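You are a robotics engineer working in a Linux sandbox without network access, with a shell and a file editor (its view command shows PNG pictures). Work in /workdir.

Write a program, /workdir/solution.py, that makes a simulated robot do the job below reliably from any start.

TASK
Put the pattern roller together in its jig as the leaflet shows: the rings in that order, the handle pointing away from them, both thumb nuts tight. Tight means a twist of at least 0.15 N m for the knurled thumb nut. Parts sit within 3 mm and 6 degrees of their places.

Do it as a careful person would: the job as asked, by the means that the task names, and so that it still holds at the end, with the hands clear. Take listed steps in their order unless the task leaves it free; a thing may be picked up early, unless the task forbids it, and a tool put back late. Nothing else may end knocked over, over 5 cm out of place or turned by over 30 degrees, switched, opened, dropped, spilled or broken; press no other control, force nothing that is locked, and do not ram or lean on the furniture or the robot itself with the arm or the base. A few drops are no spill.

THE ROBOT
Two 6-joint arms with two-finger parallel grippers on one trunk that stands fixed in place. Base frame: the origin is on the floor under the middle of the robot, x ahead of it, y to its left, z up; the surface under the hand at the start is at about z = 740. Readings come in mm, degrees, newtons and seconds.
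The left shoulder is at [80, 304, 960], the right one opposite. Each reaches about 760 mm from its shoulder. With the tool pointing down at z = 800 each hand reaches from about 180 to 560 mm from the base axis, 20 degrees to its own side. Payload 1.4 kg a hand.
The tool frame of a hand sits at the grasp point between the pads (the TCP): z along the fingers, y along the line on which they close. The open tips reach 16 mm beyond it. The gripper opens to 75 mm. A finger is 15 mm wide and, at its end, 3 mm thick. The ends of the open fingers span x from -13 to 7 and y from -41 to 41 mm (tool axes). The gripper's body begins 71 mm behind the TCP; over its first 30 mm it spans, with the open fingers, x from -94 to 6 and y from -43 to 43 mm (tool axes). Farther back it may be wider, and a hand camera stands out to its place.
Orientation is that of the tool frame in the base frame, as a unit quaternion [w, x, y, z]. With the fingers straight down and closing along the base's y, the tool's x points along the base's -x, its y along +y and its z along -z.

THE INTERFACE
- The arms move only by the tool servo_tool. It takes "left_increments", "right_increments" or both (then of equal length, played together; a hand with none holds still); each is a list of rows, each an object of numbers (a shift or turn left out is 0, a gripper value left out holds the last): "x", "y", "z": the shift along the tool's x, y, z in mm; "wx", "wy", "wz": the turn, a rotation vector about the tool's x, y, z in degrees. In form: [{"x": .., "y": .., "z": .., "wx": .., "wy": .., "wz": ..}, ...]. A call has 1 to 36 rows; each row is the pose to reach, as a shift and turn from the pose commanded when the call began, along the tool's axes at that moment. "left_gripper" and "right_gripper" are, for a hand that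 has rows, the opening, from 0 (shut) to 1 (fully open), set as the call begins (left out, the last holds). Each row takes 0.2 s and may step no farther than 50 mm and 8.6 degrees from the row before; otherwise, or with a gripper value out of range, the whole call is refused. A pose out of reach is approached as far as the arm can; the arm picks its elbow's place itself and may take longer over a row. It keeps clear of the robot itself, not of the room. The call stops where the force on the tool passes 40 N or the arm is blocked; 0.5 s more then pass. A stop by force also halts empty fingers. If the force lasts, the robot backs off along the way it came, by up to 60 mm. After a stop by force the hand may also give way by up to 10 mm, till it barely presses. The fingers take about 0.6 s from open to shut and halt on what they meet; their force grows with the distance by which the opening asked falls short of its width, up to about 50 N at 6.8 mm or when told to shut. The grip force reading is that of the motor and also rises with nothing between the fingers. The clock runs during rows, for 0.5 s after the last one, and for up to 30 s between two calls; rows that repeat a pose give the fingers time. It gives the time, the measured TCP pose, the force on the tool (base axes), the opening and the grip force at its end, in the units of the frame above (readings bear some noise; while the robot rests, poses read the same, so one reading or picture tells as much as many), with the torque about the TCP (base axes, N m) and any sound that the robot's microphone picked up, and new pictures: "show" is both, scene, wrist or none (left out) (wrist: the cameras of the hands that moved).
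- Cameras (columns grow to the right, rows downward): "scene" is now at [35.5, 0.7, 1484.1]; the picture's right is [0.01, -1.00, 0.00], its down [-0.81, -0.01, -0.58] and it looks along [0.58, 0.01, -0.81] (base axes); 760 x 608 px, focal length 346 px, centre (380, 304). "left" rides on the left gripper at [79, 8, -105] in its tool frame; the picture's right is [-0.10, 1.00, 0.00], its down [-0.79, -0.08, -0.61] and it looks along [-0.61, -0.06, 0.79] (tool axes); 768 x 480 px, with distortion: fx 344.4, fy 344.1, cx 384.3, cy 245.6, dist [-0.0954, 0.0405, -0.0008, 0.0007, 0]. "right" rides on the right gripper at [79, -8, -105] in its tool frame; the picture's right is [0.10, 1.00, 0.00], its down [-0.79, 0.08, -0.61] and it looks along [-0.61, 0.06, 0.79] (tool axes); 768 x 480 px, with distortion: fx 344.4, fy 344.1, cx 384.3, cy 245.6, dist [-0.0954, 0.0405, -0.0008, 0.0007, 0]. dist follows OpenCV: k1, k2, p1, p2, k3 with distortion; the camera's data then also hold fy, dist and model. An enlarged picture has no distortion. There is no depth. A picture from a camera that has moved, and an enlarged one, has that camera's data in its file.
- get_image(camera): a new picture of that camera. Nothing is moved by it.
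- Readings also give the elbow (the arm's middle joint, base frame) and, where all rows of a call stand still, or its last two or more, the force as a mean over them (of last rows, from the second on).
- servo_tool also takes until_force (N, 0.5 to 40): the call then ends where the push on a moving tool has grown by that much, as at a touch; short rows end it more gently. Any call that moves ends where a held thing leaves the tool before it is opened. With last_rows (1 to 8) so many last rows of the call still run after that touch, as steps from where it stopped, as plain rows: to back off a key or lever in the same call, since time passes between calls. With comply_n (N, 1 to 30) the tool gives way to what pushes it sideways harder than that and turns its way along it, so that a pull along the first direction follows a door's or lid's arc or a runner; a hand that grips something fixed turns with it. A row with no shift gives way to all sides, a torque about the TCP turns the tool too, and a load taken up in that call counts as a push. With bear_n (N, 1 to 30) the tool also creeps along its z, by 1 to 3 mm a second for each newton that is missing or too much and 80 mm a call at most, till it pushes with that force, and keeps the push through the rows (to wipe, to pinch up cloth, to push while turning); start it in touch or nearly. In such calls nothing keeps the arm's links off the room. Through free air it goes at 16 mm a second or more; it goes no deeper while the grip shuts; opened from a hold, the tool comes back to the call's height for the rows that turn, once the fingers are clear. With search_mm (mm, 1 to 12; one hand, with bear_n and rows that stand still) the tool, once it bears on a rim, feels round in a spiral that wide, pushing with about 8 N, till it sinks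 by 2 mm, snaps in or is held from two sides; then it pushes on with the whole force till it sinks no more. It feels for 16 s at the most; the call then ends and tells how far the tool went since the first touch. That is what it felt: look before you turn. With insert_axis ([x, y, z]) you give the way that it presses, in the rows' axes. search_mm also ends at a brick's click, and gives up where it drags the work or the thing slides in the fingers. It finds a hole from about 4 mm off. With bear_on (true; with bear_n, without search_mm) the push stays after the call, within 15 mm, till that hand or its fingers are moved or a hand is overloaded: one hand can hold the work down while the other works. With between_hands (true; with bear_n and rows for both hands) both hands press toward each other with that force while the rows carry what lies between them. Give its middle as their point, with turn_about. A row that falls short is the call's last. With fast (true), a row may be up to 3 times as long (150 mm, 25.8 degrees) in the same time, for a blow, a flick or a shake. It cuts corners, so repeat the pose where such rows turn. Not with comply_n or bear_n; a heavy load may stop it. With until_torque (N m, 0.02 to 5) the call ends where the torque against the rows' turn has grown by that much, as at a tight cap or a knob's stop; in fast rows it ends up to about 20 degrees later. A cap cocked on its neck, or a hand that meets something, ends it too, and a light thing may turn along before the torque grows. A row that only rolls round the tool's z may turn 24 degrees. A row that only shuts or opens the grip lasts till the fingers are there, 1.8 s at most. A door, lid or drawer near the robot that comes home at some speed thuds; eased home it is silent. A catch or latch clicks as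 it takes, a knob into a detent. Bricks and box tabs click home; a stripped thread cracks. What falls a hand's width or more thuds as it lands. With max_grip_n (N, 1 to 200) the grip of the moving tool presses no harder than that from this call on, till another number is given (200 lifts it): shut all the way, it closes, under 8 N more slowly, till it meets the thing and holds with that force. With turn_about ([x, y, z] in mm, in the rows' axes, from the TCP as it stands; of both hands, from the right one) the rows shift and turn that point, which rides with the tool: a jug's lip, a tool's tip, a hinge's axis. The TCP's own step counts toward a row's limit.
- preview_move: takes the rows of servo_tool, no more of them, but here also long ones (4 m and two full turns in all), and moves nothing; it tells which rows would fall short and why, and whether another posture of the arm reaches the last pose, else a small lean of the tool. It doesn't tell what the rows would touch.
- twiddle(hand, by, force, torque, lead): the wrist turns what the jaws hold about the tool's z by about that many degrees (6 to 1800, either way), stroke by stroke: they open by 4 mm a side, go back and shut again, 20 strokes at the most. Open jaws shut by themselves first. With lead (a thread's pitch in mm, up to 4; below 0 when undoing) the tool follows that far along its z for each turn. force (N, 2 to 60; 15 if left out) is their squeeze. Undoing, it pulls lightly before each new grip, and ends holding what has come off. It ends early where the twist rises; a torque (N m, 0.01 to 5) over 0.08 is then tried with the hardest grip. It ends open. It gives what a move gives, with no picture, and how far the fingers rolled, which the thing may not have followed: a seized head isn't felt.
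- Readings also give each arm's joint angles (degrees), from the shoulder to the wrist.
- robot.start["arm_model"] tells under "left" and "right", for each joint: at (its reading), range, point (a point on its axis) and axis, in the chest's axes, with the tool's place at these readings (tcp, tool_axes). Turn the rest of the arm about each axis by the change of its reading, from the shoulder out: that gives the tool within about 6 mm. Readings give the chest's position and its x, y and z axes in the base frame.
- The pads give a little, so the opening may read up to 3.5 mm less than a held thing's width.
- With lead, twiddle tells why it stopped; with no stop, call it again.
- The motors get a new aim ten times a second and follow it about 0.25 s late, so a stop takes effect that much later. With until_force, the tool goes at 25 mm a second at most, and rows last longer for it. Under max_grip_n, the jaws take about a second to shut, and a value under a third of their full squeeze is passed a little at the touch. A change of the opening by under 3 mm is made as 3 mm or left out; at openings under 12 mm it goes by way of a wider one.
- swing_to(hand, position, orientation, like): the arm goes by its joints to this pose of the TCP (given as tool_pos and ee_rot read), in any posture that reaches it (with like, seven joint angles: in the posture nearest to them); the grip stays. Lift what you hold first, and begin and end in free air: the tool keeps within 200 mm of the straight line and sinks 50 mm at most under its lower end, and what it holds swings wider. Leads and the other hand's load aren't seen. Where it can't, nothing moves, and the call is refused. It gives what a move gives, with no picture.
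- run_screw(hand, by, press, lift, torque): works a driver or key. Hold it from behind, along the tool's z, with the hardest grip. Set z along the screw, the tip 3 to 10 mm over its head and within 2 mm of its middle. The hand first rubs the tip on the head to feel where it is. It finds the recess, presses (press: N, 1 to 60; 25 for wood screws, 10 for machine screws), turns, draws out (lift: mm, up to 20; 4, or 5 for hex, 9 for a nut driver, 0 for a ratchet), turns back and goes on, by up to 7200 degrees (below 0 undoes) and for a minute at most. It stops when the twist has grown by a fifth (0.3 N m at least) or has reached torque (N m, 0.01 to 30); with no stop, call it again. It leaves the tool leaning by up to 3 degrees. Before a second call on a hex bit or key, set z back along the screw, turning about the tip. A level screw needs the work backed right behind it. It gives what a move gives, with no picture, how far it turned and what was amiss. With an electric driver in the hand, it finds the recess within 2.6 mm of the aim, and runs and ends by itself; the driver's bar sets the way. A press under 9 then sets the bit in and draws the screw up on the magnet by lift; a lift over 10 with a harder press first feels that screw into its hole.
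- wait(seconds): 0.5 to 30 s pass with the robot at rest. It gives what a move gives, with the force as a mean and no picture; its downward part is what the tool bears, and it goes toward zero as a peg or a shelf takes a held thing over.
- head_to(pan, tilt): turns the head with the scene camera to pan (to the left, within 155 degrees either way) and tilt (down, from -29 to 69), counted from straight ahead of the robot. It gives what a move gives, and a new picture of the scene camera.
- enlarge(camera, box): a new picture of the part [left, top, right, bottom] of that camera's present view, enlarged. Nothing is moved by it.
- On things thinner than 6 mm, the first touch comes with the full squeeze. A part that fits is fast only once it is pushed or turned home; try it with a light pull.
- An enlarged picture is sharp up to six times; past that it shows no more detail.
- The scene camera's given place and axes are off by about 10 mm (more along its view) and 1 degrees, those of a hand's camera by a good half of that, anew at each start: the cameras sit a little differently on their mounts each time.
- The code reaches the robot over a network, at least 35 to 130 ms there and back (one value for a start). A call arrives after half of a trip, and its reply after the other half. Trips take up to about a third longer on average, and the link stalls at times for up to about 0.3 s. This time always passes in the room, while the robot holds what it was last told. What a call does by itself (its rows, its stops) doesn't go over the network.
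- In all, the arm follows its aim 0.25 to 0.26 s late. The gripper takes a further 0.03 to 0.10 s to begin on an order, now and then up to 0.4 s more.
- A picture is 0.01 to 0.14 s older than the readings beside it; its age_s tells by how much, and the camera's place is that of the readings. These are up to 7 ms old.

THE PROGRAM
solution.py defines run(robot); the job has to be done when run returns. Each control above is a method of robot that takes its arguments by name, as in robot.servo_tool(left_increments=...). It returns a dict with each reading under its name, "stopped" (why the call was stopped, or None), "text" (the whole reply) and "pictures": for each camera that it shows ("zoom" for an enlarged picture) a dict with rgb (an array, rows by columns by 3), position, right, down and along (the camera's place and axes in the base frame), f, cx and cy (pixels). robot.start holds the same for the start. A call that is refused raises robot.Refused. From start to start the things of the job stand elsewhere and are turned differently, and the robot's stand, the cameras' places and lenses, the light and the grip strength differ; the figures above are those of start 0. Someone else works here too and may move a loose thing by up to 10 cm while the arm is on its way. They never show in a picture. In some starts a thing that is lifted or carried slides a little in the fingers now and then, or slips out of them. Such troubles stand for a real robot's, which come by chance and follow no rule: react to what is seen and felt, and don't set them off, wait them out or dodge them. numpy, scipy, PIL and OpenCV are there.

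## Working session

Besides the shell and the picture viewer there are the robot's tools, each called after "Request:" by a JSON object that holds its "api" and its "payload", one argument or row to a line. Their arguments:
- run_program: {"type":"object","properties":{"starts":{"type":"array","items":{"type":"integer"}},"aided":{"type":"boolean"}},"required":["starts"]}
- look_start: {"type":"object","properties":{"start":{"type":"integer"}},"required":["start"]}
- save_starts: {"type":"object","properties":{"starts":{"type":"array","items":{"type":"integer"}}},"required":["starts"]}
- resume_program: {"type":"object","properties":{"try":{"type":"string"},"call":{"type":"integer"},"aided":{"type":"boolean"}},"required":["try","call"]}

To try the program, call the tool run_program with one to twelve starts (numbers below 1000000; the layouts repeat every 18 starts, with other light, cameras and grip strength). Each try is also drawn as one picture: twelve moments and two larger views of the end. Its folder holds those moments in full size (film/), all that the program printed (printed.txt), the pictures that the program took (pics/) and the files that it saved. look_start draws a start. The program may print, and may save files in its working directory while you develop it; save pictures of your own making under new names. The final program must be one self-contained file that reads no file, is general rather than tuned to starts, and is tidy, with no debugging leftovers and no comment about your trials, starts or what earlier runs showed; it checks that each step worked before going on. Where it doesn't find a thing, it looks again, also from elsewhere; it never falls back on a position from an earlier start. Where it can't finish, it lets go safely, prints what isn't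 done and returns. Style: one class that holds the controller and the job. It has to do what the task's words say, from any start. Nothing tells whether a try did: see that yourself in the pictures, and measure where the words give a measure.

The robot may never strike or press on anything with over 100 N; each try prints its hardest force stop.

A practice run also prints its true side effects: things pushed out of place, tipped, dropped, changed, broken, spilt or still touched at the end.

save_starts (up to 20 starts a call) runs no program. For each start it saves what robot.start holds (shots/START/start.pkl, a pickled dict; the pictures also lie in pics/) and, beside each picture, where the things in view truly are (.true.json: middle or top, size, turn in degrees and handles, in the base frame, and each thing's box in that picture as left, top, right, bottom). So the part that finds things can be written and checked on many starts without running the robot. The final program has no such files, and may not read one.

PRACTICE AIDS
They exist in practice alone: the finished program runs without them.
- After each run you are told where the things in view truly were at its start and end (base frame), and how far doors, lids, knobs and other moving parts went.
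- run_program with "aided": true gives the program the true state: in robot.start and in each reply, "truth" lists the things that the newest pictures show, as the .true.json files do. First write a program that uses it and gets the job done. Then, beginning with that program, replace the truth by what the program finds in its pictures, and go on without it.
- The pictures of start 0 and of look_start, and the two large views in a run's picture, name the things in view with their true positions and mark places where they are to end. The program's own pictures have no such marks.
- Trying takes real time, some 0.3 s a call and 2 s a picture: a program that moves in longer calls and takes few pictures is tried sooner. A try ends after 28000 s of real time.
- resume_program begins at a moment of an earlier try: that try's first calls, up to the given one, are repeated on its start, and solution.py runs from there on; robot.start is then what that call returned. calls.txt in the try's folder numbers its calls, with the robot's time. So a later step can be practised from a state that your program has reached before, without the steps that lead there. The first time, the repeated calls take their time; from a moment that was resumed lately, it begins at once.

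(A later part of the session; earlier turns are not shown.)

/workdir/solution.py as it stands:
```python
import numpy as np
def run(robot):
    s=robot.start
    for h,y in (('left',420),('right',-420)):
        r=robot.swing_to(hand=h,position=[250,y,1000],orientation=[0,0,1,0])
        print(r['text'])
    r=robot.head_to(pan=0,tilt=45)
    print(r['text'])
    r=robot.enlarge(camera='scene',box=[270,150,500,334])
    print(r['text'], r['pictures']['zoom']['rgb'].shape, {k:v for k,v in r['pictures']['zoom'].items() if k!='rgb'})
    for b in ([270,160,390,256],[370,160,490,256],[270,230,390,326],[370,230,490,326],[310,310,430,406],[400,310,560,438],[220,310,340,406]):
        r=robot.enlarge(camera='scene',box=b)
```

View /workdir/pics/m.png

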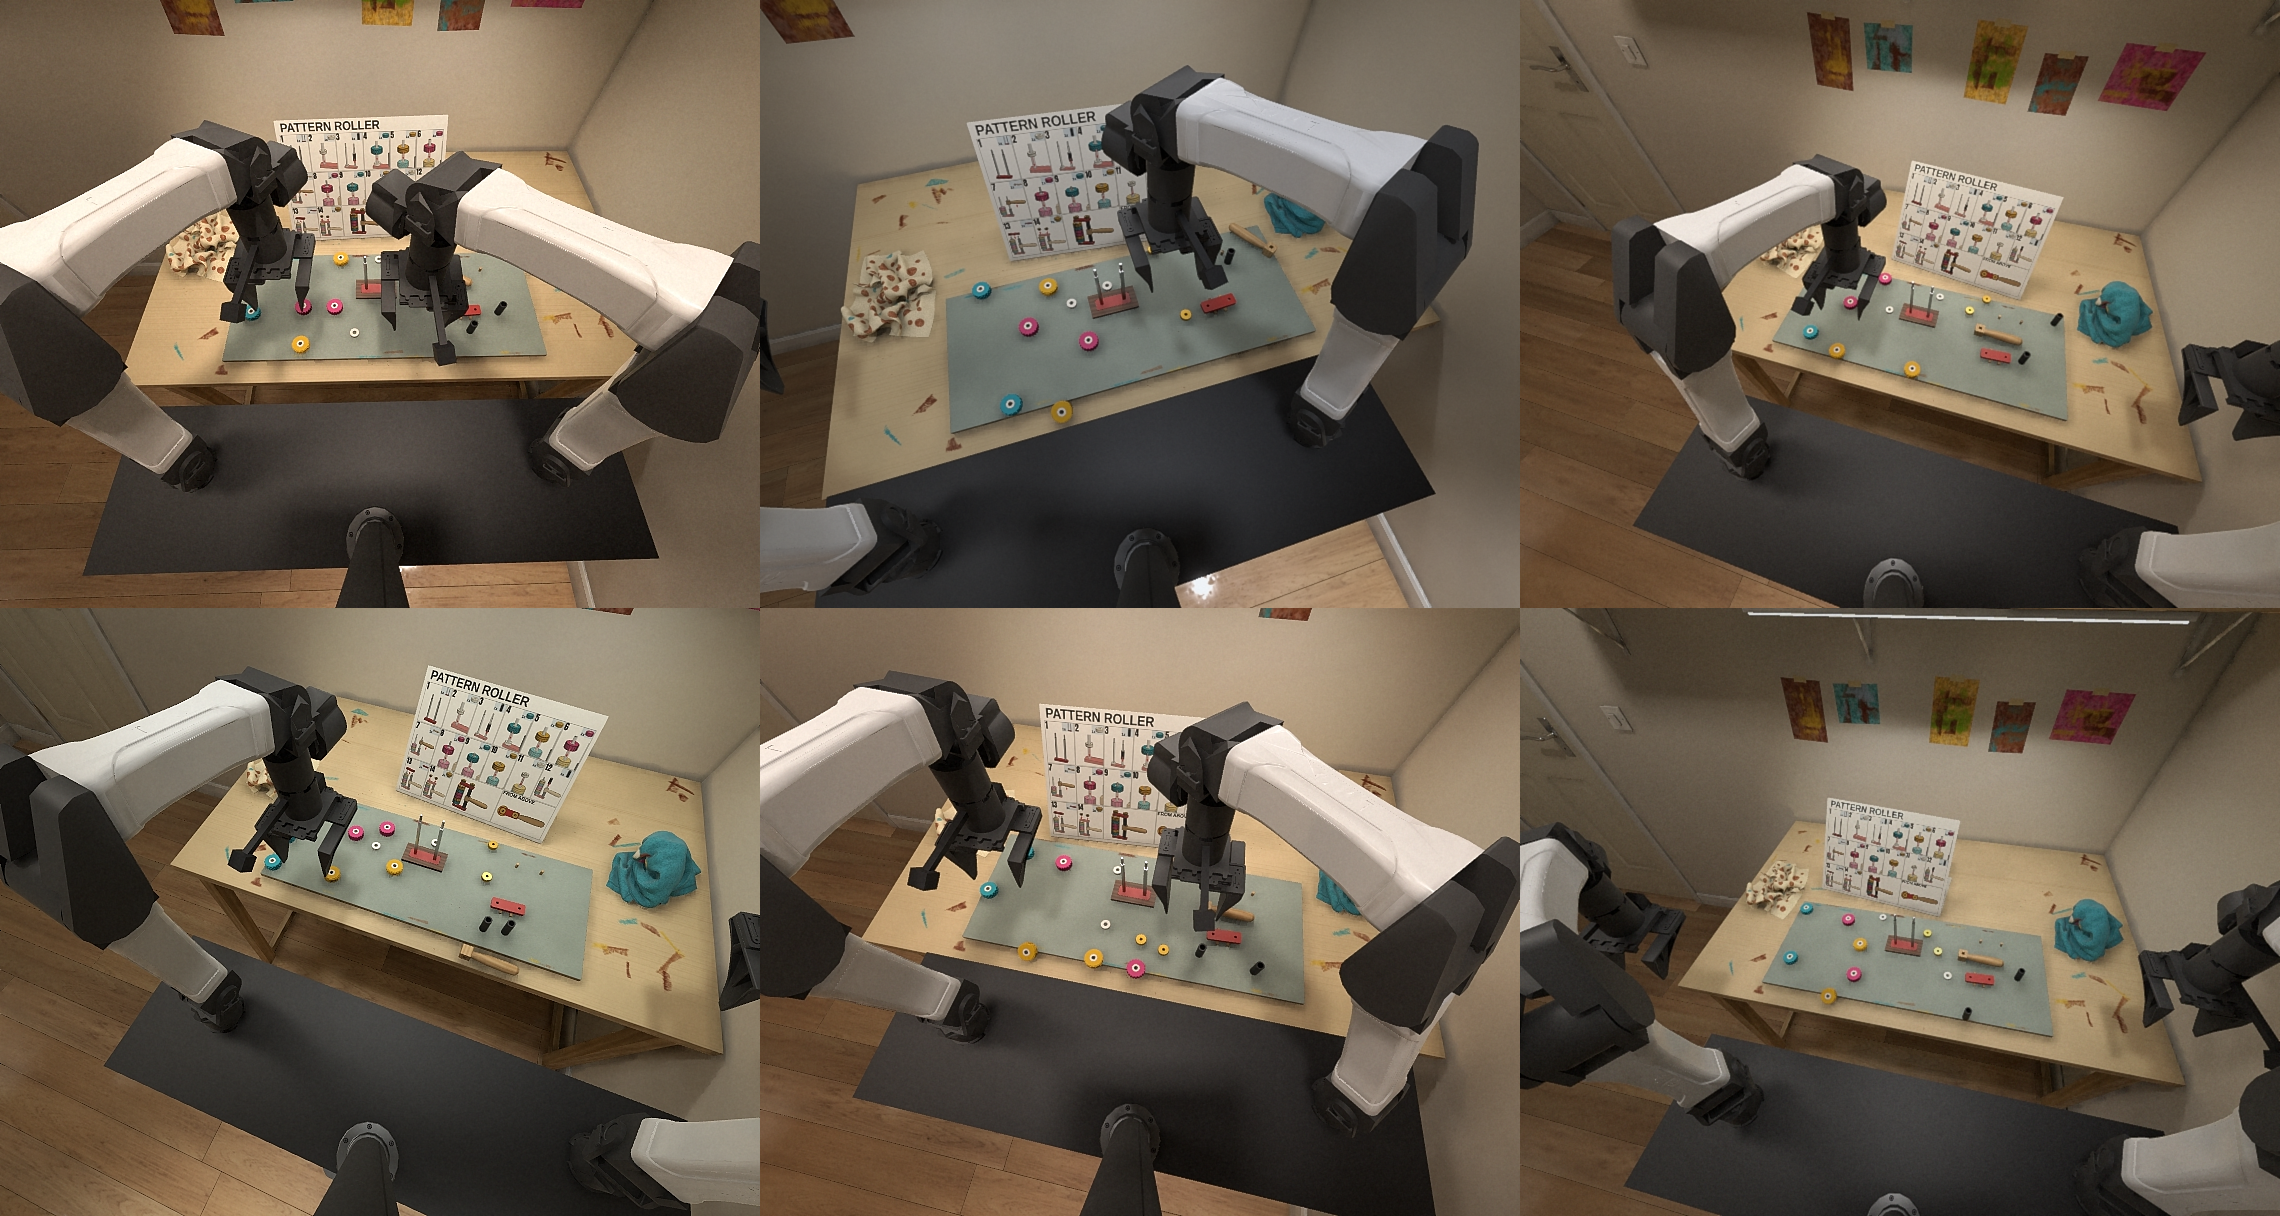

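```bash
cd /workdir; ls runs/003_start1 runs/003_start1/pics; cat runs/003_start1/calls.txt; python3 - <<'E'
from PIL import Image
import glob
f=sorted(glob.glob('runs/003_start1/pics/*zoom*.png'))
print(f)
W=Image.new('RGB',(2*760,2*608))
for i,s in enumerate(f[1:5]):
    W.paste(Image.open(s),((i%2)*760,(i//2)*608))
W.save('pics/m.png')
W=Image.new('RGB',(2*760,2*608))
for i,s in enumerate([f[0]]+f[5:8]):
    W.paste(Image.open(s),((i%2)*760,(i//2)*608))
W.save('pics/m2.png')
E
```

```text
runs/003_start1:
calls.txt
film
film.png
pics
printed.txt
solution.py

runs/003_start1/pics:
000_left.json
000_left.png
000_right.json
000_right.png
000_scene.json
000_scene.png
003_scene.json
003_scene.png
004_zoom.json
004_zoom.png
005_zoom.json
005_zoom.png
006_zoom.json
006_zoom.png
007_zoom.json
007_zoom.png
008_zoom.json
008_zoom.png
009_zoom.json
009_zoom.png
010_zoom.json
010_zoom.png
011_zoom.json
011_zoom.png
1 0.9 s swing_to
2 2.3 s swing_to
3 3.5 s head_to
4 3.5 s enlarge
5 3.6 s enlarge
6 3.7 s enlarge
7 3.7 s enlarge
8 3.8 s enlarge
9 3.9 s enlarge
10 3.9 s enlarge
11 4.0 s enlarge
['runs/003_start1/pics/004_zoom.png', 'runs/003_start1/pics/005_zoom.png', 'runs/003_start1/pics/006_zoom.png', 'runs/003_start1/pics/007_zoom.png', 'runs/003_start1/pics/008_zoom.png', 'runs/003_start1/pics/009_zoom.png', 'runs/003_start1/pics/010_zoom.png', 'runs/003_start1/pics/011_zoom.png']
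```

View /workdir/pics/m.png

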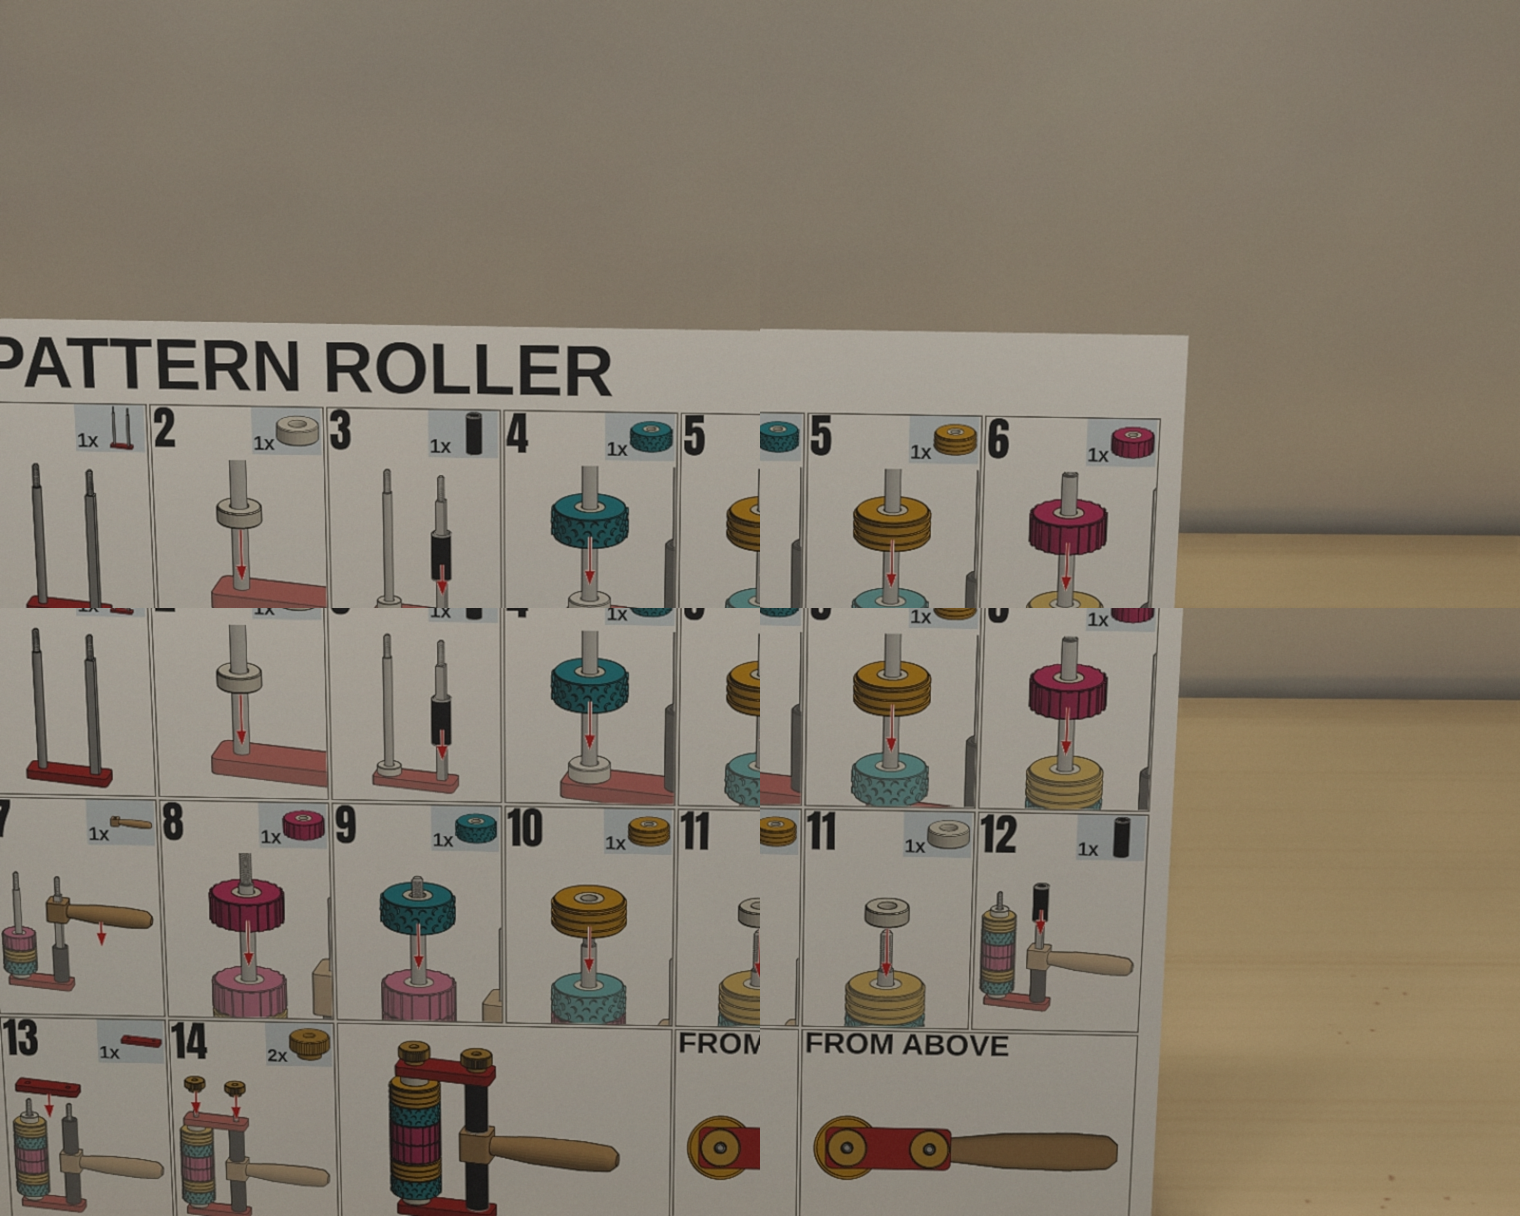

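View /workdir/pics/m2.png

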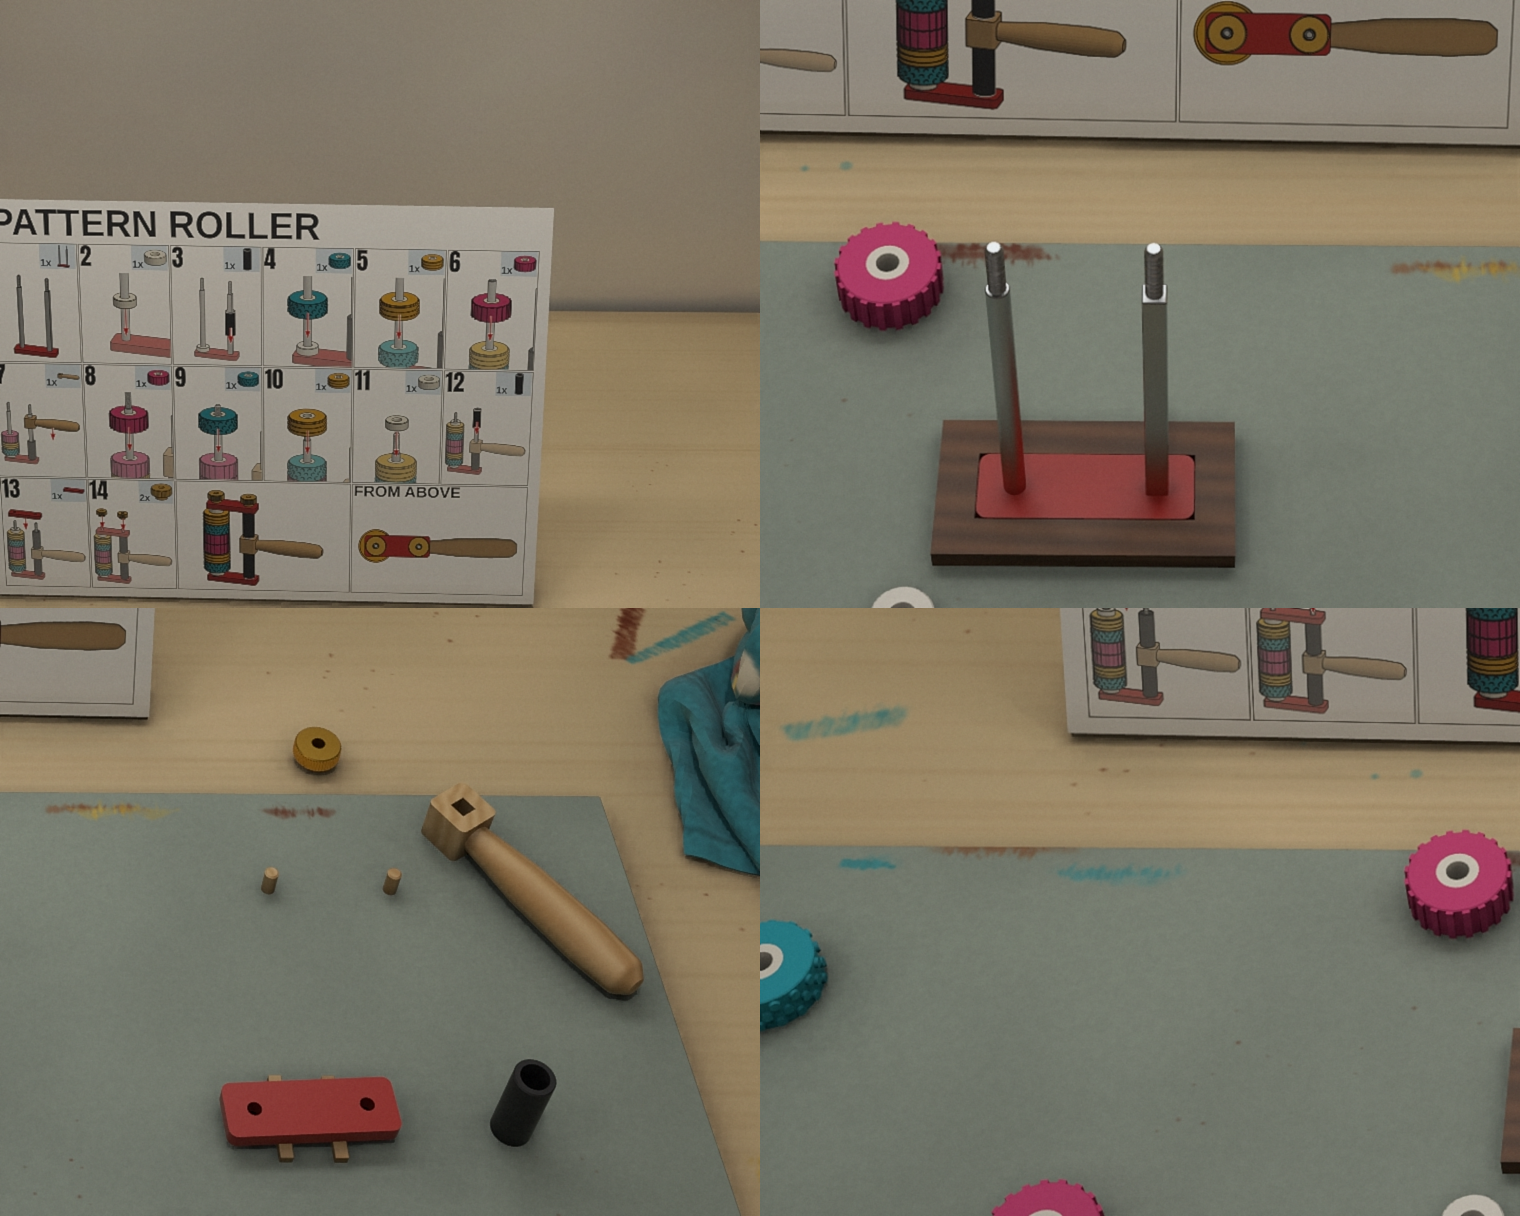

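```bash
mkdir -p /workdir/dev; cd /workdir; cat > dev/pnp0.py <<'E'
import json,pickle,numpy as np,cv2
from scipy.optimize import least_squares
from scipy.spatial.transform import Rotation as Ro
np.set_printoptions(precision=1,suppress=True,linewidth=200)
def proj(P,pos,R,c):
    q=(P-pos)@R
    x=q[...,:2]/q[...,2:]
    if 'dist' in c:
        k=c['dist'];r2=(x**2).sum(-1,keepdims=True)
        x=x*(1+k[0]*r2+k[1]*r2**2)
    return x*[c['f'],c.get('fy',c['f'])]+[c['cx'],c['cy']]
for s in range(18):
    d=pickle.load(open(f'shots/{s}/start.pkl','rb'))
    for cam in('scene','left','right'):
        c=d['pictures'][cam]
        R=np.array([c['right'],c['down'],c['along']]).T
        T=[t for t in json.load(open(f'shots/{s}/pics/000_{cam}.true.json'))['things'] if any(w in t['name'] for w in('ring','bush','nut','sleeve')) and 'box' in t and t['tilt']==0]
        if len(T)<5: continue
        a=np.linspace(0,6.28,40)
        P=np.array([[np.array(t['centre'])+[t['size'][0]/2*np.cos(u),t['size'][0]/2*np.sin(u),z*t['size'][2]/2] for u in a for z in(-1,1)] for t in T])
        B=np.array([t['box'] for t in T])
        def res(x):
            p=proj(P,c['position']+x[:3],Ro.from_rotvec(x[3:],degrees=True).as_matrix()@R,c)
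            return (np.c_[p.min(1),p.max(1)]-B).ravel()
        r=least_squares(res,np.zeros(6),loss='soft_l1')
        out=''
        if cam!='scene':
            tcp=np.array(d[cam+'_tool_pos']); out=c['position']+r.x[:3]+Ro.from_rotvec(r.x[3:],degrees=True).as_matrix()@(tcp-c['position'])-tcp
        print(s,cam,len(T),r.x,'rms %.2f'%np.sqrt((r.fun**2).mean()),out,d.get(cam+'_joint angles',''))
E
python3 dev/pnp0.py | sort -k2,2 -s
```

```text
0 left 11 [-17.8  -4.5  -5.2   0.1  -3.1   2.3] rms 2.63 [-11.9  -1.   -0.8] [-12.4, 0.8, 0.0, 100.0, 79.4, 89.8, -12.5]
1 left 7 [-12.7  -2.3  15.8   2.4   1.    0.1] rms 3.81 [-14.7   2.3  14.2] [-34.6, 4.4, 0.0, 96.2, 79.1, 90.4, -34.5]
2 left 12 [11.7 11.2 -9.8  1.   2.8 -1. ] rms 5.84 [  6.3  11.8 -13.7] [27.7, 10.0, 0.0, 89.8, 80.0, 89.7, 27.5]
3 left 7 [-7.7  9.7  3.   0.4 -0.8 -0.8] rms 0.68 [-6.3  9.3  4.1] [-26.3, 5.3, 0.0, 90.6, 83.9, 90.4, -26.1]
4 left 9 [-0.4 -0.1  8.7  1.8  1.  -0.3] rms 0.78 [-2.3  2.9  7.1] [15.0, 11.9, 0.0, 87.5, 80.4, 89.8, 14.9]
5 left 11 [17.9  7.1 -4.9  4.3  2.7 -2.3] rms 7.93 [12.7 12.  -8.9] [27.3, 9.3, 0.0, 90.6, 79.7, 90.3, 27.3]
6 left 12 [-1.9  8.2 -0.3  0.1 -0.1 -2.7] rms 1.14 [-2.1  4.7 -0.1] [5.5, -0.6, 0.0, 101.3, 79.3, 90.2, 5.3]
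7 left 11 [-7.7  3.   7.2  1.2 -0.2  0.7] rms 1.06 [-7.3  6.2  7.4] [29.8, 13.8, 0.0, 85.1, 81.0, 90.1, 29.7]
8 left 10 [ 5.  10.2 -0.1 -1.5  0.2 -3.5] rms 9.95 [ 3.8  2.8 -0.2] [13.1, 9.2, 0.0, 90.7, 80.1, 89.8, 13.0]
9 left 11 [-5.9  5.1 -4.7 -2.6 -4.7 -2. ] rms 0.64 [ 2.  -2.4  2.5] [9.8, 4.8, 0.0, 95.7, 79.8, 90.2, 9.7]
10 left 12 [ -6.  -12.3 -10.1   1.6  -2.5   1.4] rms 1.56 [-1.3 -7.3 -6.7] [11.2, 6.7, 0.0, 93.6, 79.8, 89.8, 11.1]
11 left 12 [ 5.4  3.5 -0.1 -0.6 -0.4  1.8] rms 3.45 [6.3 4.8 0.5] [13.4, 9.5, 0.0, 90.4, 80.1, 89.8, 13.2]
12 left 10 [-6.7 -3.7 -2.2 -0.5 -3.1 -0.6] rms 0.82 [-1.3 -5.5  2.2] [24.9, 5.1, 0.0, 95.3, 79.6, 90.2, 24.7]
13 left 11 [-4.4  3.7  3.8 -1.6 -0.1  2. ] rms 0.76 [-4.   3.5  4.1] [11.8, 7.4, 0.0, 92.8, 79.7, 89.6, 11.7]
14 left 9 [ 6.7 -6.1 -3.2  1.5  1.   1.7] rms 1.61 [ 5.  -1.1 -4.7] [3.4, -3.0, 0.0, 103.6, 79.4, 90.2, 3.3]
15 left 6 [-16.2  -1.7   6.2   5.4  -1.1   5.5] rms 5.82 [-14.4  15.7   7.9] [-45.2, 3.0, 0.0, 91.6, 85.0, 90.3, -44.8]
16 left 9 [ 3.6  9.7 -9.6  0.6  2.6 -1.7] rms 0.76 [ -1.5   8.6 -13.1] [43.7, 16.6, 0.0, 81.6, 81.7, 89.7, 43.6]
17 left 8 [-0.3  6.6  7.1  2.2  1.5 -3. ] rms 0.71 [-3.5  6.7  4.8] [28.5, 11.4, 0.0, 88.1, 80.4, 89.8, 28.4]
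0 right 11 [-4.3 -4.3  2.7 -3.9 -2.   6.1] rms 0.94 [-1.6 -2.8  4.9] [49.2, 28.1, 0.0, 65.4, 86.2, 89.5, 49.1]
1 right 9 [ 4.3  3.1  8.2 -2.5  2.7 -3.1] rms 0.80 [-0.5 -5.8  4.3] [31.0, 15.8, 0.0, 82.6, 81.3, 89.7, 30.8]
2 right 12 [-3.4 13.2 -4.2  0.1 -3.2 -1. ] rms 3.88 [ 2.4 11.9  0.4] [41.5, 11.7, 0.0, 87.7, 80.5, 89.8, 41.3]
3 right 11 [ 2.4  1.2  3.1 -1.9  1.3  0.4] rms 0.76 [-0.  -1.6  1.1] [28.7, 11.9, 0.0, 87.5, 80.4, 89.8, 28.6]
4 right 7 [10.   3.4 -0.4  0.9  0.8 -0.5] rms 8.90 [ 8.6  4.2 -1.4] [-23.5, 5.3, 0.0, 95.5, 79.0, 90.6, -23.4]
5 right 6 [  1.6 -11.5   2.2  -0.7  -2.8  -0.5] rms 11.15 [  6.8 -13.5   6.2] [-28.5, 4.6, 0.0, 96.3, 78.9, 90.4, -28.3]
7 right 10 [ 1.5 -2.1  0.2  0.4  2.3 -1.5] rms 0.70 [-2.6 -3.3 -3. ] [30.2, 14.5, 0.0, 84.3, 81.1, 89.6, 30.0]
8 right 6 [ 7.1  3.9 -7.7 -0.1  0.5 -1.7] rms 5.66 [ 6.4  1.3 -8.4] [-26.2, 5.1, 0.0, 95.7, 78.8, 90.4, -26.0]
9 right 6 [19.  -8.6 -8.2  0.6  1.9  7.6] rms 0.44 [ 13.8   2.9 -10.6] [-22.3, 6.0, 0.0, 89.7, 84.3, 90.5, -22.1]
10 right 6 [  6.  -15.   -2.2   0.2   1.1   2.2] rms 5.33 [  3.7 -11.6  -3.7] [-24.1, 5.4, 0.0, 95.2, 79.0, 90.3, -23.9]
11 right 9 [ 6.4 -1.1 -5.3  3.4  1.7 -1.7] rms 7.39 [ 3.6  2.9 -7. ] [-25.5, 5.1, 0.0, 96.0, 78.9, 90.5, -25.4]
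12 right 7 [ 2.1  4.8 -3.7  3.4  1.1 -3.3] rms 4.63 [ 0.5  6.5 -4.8] [-30.2, 4.4, 0.0, 95.9, 79.3, 90.3, -30.1]
13 right 5 [ 3.7  0.9 -8.1 -0.7  0.9  2.4] rms 7.28 [ 1.6  3.  -9.5] [-24.8, 5.2, 0.0, 96.0, 78.7, 90.5, -24.7]
14 right 10 [  9.2 -10.4   5.4  -3.5   3.9   0.4] rms 4.16 [  1.9 -16.5  -0.2] [47.7, 25.0, 0.0, 70.0, 84.5, 89.7, 47.5]
15 right 8 [ 5.6 -9.1 19.4  0.8  1.1  0.6] rms 6.45 [ 3.5 -6.9 18. ] [-21.4, 5.7, 0.0, 95.1, 79.1, 90.5, -21.2]
16 right 6 [ 2.8 -2.7 -6.2  1.4 -1.7 -1.1] rms 1.05 [ 5.9 -1.8 -3.6] [-41.1, 3.3, 0.0, 97.3, 79.1, 90.4, -40.9]
17 right 8 [-8.3 -1.2  1.8  2.3 -1.4 -0.6] rms 0.88 [-5.7  2.1  4.1] [-26.0, 6.0, 0.0, 87.5, 86.2, 90.4, -25.8]
0 scene 12 [-11.2  -9.2  -2.7  -0.4  -0.1  -0.4] rms 0.43  
1 scene 8 [-4.7 -1.4 -9.1 -0.1 -0.4  0.4] rms 0.35  
2 scene 9 [ 10.6 -12.3  -0.3   0.2   0.8   0.5] rms 0.51  
3 scene 9 [  5.2   2.2 -12.    0.7  -0.1   1.1] rms 0.39  
4 scene 11 [-1.  -2.1 -0.6 -0.7 -0.5  1. ] rms 0.40  
5 scene 11 [ 0.5  2.3 16.  -0.2  0.5 -1.2] rms 0.39  
6 scene 11 [-10.   -7.   16.8   1.4   0.2   1.3] rms 0.53  
7 scene 9 [  9.   22.7 -20.7  -0.4  -1.   -1.1] rms 1.68  
8 scene 10 [-2.9 -7.5  4.6  1.1  0.4 -0.5] rms 0.45  
9 scene 11 [-2.7 -6.8  1.3 -1.1  0.5 -0. ] rms 0.63  
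10 scene 12 [  4.  -10.  -16.9   0.7   0.3   0.3] rms 1.45  
11 scene 12 [-4.2 13.4  9.5  0.1  0.3  0.1] rms 0.69  
12 scene 12 [-7.5 -6.7 -8.2  1.  -0.3  0.4] rms 1.88  
13 scene 12 [ 1.3 -2.8 16.  -0.3 -0.5  0.9] rms 1.54  
14 scene 11 [ 15.4  -9.7 -24.8  -0.1  -0.4   1.2] rms 1.53  
15 scene 11 [ -1.2 -18.4  16.4   0.6   0.4   0.6] rms 0.38  
16 scene 10 [-0.8  2.8 -7.1  0.3  0.6 -0.3] rms 0.49  
17 scene 9 [4.9 3.9 4.3 0.9 0.5 0.2] rms 0.35  
```

```bash
cd /workdir; cat > dev/kin.py <<'E'
import numpy as np
from scipy.spatial.transform import Rotation as Ro
def Rx(a):
    c,s=np.cos(np.radians(a)),np.sin(np.radians(a)); return np.array([[1,0,0],[0,c,-s],[0,s,c]])
def Ry(a):
    c,s=np.cos(np.radians(a)),np.sin(np.radians(a)); return np.array([[c,0,s],[0,1,0],[-s,0,c]])
def Rz(a):
    c,s=np.cos(np.radians(a)),np.sin(np.radians(a)); return np.array([[c,-s,0],[s,c,0],[0,0,1]])
SG={'left':-1,'right':1}
TOOL=np.array([44.3,0,166.3])
def fk(hand,q):
    s=SG[hand]
    if len(q)==7: q=[q[0],q[1],q[3],q[4],q[5],q[6]]
    A=Rz(s*q[0]); B=A@Ry(q[1]+q[2]+q[3]); R=B@Rx(s*(q[4]-90))@Rz(s*q[5])
    p=np.array([60,-s*300,960.])+A@([20,0,0]+Ry(q[1])@[0,0,264]+Ry(q[1]+q[2])@[-60,0,245])+B@[0,0,74]+R@TOOL
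    return p,R
def ik(hand,p,R):
    s=SG[hand]
    W=np.asarray(p)-R@TOOL-[60,-s*300,960]
    h=np.degrees(np.arctan2(W[1],W[0]))
    M=Rz(-h)@R
    th=np.degrees(np.arctan2(M[0,2],M[2,2]))%360; b=np.degrees(np.arcsin(-M[1,2])); c=np.degrees(np.arctan2(M[1,0],M[1,1]))
    r=np.hypot(W[0],W[1])-20-74*np.sin(np.radians(th)); z=W[2]-74*np.cos(np.radians(th))
    d=np.hypot(r,z); L1,L2=264,np.hypot(60,245)
    ce=np.clip((d*d-L1*L1-L2*L2)/(2*L1*L2),-1,1); e=np.arccos(ce)
    q2=np.degrees(np.arctan2(r,z)-np.arctan2(L2*np.sin(e),L1+L2*ce)); q4=np.degrees(e+np.arctan2(60,245))
    return np.array([s*h,q2,q4,th-q2-q4,90+s*b,s*c]),d
def orient(head,tilt): # tool pointing down, leaning so that the fingers point along heading by tilt
    return Rz(head)@Ry(180-tilt)
def quat(R):
    x,y,z,w=Ro.from_matrix(R).as_quat(); return [w,x,y,z]
def mat(q): return Ro.from_quat([q[1],q[2],q[3],q[0]]).as_matrix()
if __name__=='__main__':
    import pickle
    np.set_printoptions(precision=2,suppress=True)
    for s in range(0,18,3):
        d=pickle.load(open(f'shots/{s}/start.pkl','rb'))
        for h in SG:
            m=d['arm_model'][h]
            p,R=fk(h,m['at']); print(p-np.array(d[h+'_tool_pos']),Ro.from_matrix(R@mat(d[h+'_ee_rot']).T).as_rotvec(degrees=True), ik(h,p,R)[0]-np.array(m['at'])[[0,1,3,4,5,6]])
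E
python3 dev/kin.py
cat dev/kin.py | sed '/^if __name__/,$d' > solution.py
cat >> solution.py <<'E'
import pickle
def run(robot):
    log=[]
    def keep(tag,r):
        log.append((tag,r)); return r
    keep('start',robot.start)
    r=robot.swing_to(hand='right',position=[250,-420,1000],orientation=[0,0,1,0])
    r=keep('head',robot.head_to(pan=0,tilt=45))
    def zoomat(cam,P,half):
        c=cam
        q=np.array([c['right'],c['down'],c['along']])@(np.array(P)-c['position'])
        u,v=q[0]/q[2]*c['f']+c['cx'],q[1]/q[2]*c['f']+c['cy']
        h=half*c['f']/q[2]
        return [int(u-h*1.25),int(v-h),int(u+h*1.25),int(v+h)]
    sc=r['pictures']['scene']
    al=np.array([.707,0,-.707]); dn=np.array([-.707,0,-.707]); rt=np.array([0,-1.,0])
    # tool z along picture's right
    for name,R,P in (('side',np.array([dn,np.cross(rt,dn),rt]).T,[400,-20,1120]),
                     ('down',orient(-90,0),[380,100,1000]),
                     ('down2',orient(-30,0),[380,100,1000]),
                     ('fwd',orient(-30,80),[520,20,1100]),
                     ('side2',np.array([-al,np.cross(rt,-al),rt]).T,[400,-20,1120]),
                     ('side3',np.array([al,np.cross(rt,al),rt]).T,[400,-20,1120])):
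        R=Ro.from_matrix(R).as_matrix()
        print(name,ik('left',P,R))
        try:
            r=robot.swing_to(hand='left',position=P,orientation=quat(R))
        except robot.Refused as e:
            print('refused',e); continue
        for g in (1,0.3):
            r=keep(name,robot.servo_tool(left_increments=[{}]*4,left_gripper=g,show='wrist' if name=='down' else 'none'))
            print(r['left_tool_pos'],r['left_gripper_width'])
            keep(name+'z',robot.enlarge(camera='scene',box=zoomat(sc,np.array(P)+R@[0,0,-70],130)))
    pickle.dump(log,open('log.pkl','wb'))
E
```

```text
[-0.27  0.09 -0.08] [ 0.02 -0.01  0.03] [-0.  0. -0.  0.  0. -0.]
[-0.33  0.14  0.17] [-0.06 -0.01 -0.02] [0. 0. 0. 0. 0. 0.]
[-0.18  0.03 -0.04] [ 0.    0.01 -0.01] [ 0.  0. -0.  0.  0.  0.]
[-0.39 -0.11  0.17] [-0.02  0.05 -0.1 ] [ 0. -0.  0. -0.  0.  0.]
[-0.34  0.06  0.2 ] [-0.03 -0.01  0.07] [-0. -0.  0. -0.  0. -0.]
[-0.24 -0.09  0.  ] [-0.01 -0.03  0.06] [-0. -0.  0. -0.  0.  0.]
[-0.27 -0.09  0.08] [-0.04 -0.01  0.02] [-0. -0.  0. -0.  0. -0.]
[-0.24  0.11 -0.01] [-0.1  -0.   -0.04] [-0. -0.  0. -0.  0.  0.]
[-0.39 -0.04 -0.23] [-0.06  0.06  0.04] [ 0. -0.  0. -0.  0.  0.]
[-0.18  0.05  0.09] [-0.    0.07 -0.04] [-0. -0.  0. -0.  0. -0.]
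[-0.21  0.09 -0.07] [ 0.03 -0.01  0.06] [ 0.  0.  0.  0.  0. -0.]
[-0.29  0.13  0.1 ] [-0.04 -0.04 -0.02] [ 0. -0.  0. -0.  0.  0.]
```

Request:
{"api": "run_program", "payload": {
  "starts": [0]
}}

```text
start 0: the program ran to its end; ended at 25 s after 24 calls; force stops 0; side effects: none; picture: runs/004_start0/film.png
truly, at the start (base frame, mm): white bush middle [335.0, 240.0, 756.0], turned -90.0 degrees; teal pattern ring middle [554.0, 357.0, 760.0], turned 101.0 degrees; yellow pattern ring middle [467.0, 230.0, 760.0], turned -115.0 degrees; pink pattern ring middle [328.0, 321.0, 760.0], turned -123.0 degrees; pink pattern ring middle [390.0, 245.0, 760.0], turned 171.0 degrees; teal pattern ring middle [534.0, 458.0, 760.0], turned 172.0 degrees; yellow pattern ring middle [395.0, 340.0, 760.0], turned -90.0 degrees; white bush middle [556.0, 156.0, 756.0], turned -52.0 degrees; black sleeve middle [394.0, -157.0, 774.0], turned -148.0 degrees; black sleeve middle [503.0, -193.0, 774.0], turned 90.0 degrees; wooden handle middle [306.0, -98.0, 764.0], turned 158.0 degrees; side plate middle [400.0, -80.0, 761.0], turned -87.0 degrees; knurled thumb nut middle [313.0, 169.0, 759.0], turned -179.0 degrees; knurled thumb nut middle [379.0, 50.0, 759.0], turned -16.0 degrees; roller frame middle [470.0, 140.0, 823.0], turned -90.0 degrees; roller project board middle [435.0, 120.0, 753.0], turned -90.0 degrees
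truly, at the end (base frame, mm): white bush middle [335.0, 240.0, 756.0], turned -90.0 degrees; teal pattern ring middle [554.0, 357.0, 760.0], turned 101.0 degrees; yellow pattern ring middle [467.0, 230.0, 760.0], turned -115.0 degrees; pink pattern ring middle [328.0, 321.0, 760.0], turned -123.0 degrees; pink pattern ring middle [390.0, 245.0, 760.0], turned 171.0 degrees; yellow pattern ring middle [395.0, 340.0, 760.0], turned -90.0 degrees; white bush middle [556.0, 156.0, 756.0], turned -52.0 degrees; black sleeve middle [394.0, -157.0, 774.0], turned -148.0 degrees; black sleeve middle [503.0, -193.0, 774.0], turned 90.0 degrees; wooden handle middle [306.0, -98.0, 764.0], turned 158.0 degrees; side plate middle [400.0, -80.0, 761.0], turned -87.0 degrees; knurled thumb nut middle [313.0, 169.0, 759.0], turned -179.0 degrees; knurled thumb nut middle [379.0, 50.0, 759.0], turned -16.0 degrees; roller frame middle [470.0, 140.0, 823.0], turned -90.0 degrees; roller project board middle [435.0, 120.0, 753.0], turned -90.0 degrees; teal t-shirt middle [629.0, -396.0, 772.0], its own corners (two of the hem, then the upper outer ends) [[541.0, -404.0, 742.0], [614.0, -391.0, 741.0], [674.0, -494.0, 741.0], [570.0, -320.0, 741.0]], the middle of its top edge [716.0, -419.0, 742.0], 21% lying open
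side (array([ 22.48580337,  14.05137664, 104.58983012, -28.64120676,
        22.48580337,  45.        ]), np.float64(362.4830637183029))
[400.5, -20.3, 1121.9] 75.0
[399.7, -20.3, 1120.2] 22.8
down (array([ 37.35947161,  31.06840519,  60.29110158,  88.64049323,
        90.        , -52.64052839]), np.float64(474.2855596817271))
[378.8, 100.2, 998.5] 74.6
[379.2, 100.2, 998.7] 22.8
down2 (array([31.79472578, 37.09306798, 50.62238442, 92.28454759, 90.        ,
        1.79472578]), np.float64(489.77416603723293))
refused it found no way there; nothing moved
fwd (array([ 31.87083928,   8.69403448, 103.18151142, -11.8703204 ,
        91.84240715,   0.32497985]), np.float64(366.9706871575523))
[520.1, 19.9, 1099.0] 74.8
[520.2, 19.9, 1100.1] 23.0
side2 (array([ 22.48580337,  19.11064452, 113.2579211 , -42.36856562,
        22.48580337, 135.        ]), np.float64(333.6856005619755))
refused it found no way there; nothing moved
side3 (array([ 26.47029502,   2.00413716, 118.46373282, -30.46786998,
        26.47029502, -45.        ]), np.float64(315.46505960932853))
[400.1, -20.9, 1119.4] 74.8
[400.3, -20.5, 1119.4] 22.4
```

```bash
cd /workdir; cat > dev/mont.py <<'E'
import sys
from PIL import Image,ImageDraw
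def mont(files,out,cols=3,scale=1.0):
    ims=[Image.open(f).convert('RGB') for f in files]
    w=int(max(i.width for i in ims)*scale);h=int(max(i.height for i in ims)*scale)
    W=Image.new('RGB',(cols*w,((len(ims)+cols-1)//cols)*h))
    for k,(i,f) in enumerate(zip(ims,files)):
        i=i.resize((int(i.width*scale),int(i.height*scale)),Image.LANCZOS)
        ImageDraw.Draw(i).text((4,4),'/'.join(f.split('/')[-3:]),fill=(255,255,0))
        W.paste(i,((k%cols)*w,(k//cols)*h))
    W.save(out)
if __name__=='__main__':
    mont(sys.argv[3:],'/workdir/pics/m.png',int(sys.argv[1]),float(sys.argv[2]))
E
ls runs/004_start0 runs/004_start0/pics; python3 dev/mont.py 3 0.85 runs/004_start0/pics/*zoom.png runs/004_start0/pics/01*left.png
```

```text
runs/004_start0:
calls.txt
film
film.png
log.pkl
pics
printed.txt
solution.py

runs/004_start0/pics:
000_left.json
000_left.png
000_right.json
000_right.png
000_scene.json
000_scene.png
002_scene.json
002_scene.png
005_zoom.json
005_zoom.png
007_zoom.json
007_zoom.png
010_left.json
010_left.png
011_zoom.json
011_zoom.png
012_left.json
012_left.png
014_zoom.json
014_zoom.png
018_zoom.json
018_zoom.png
021_zoom.json
021_zoom.png
025_zoom.json
025_zoom.png
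028_zoom.json
028_zoom.png
```

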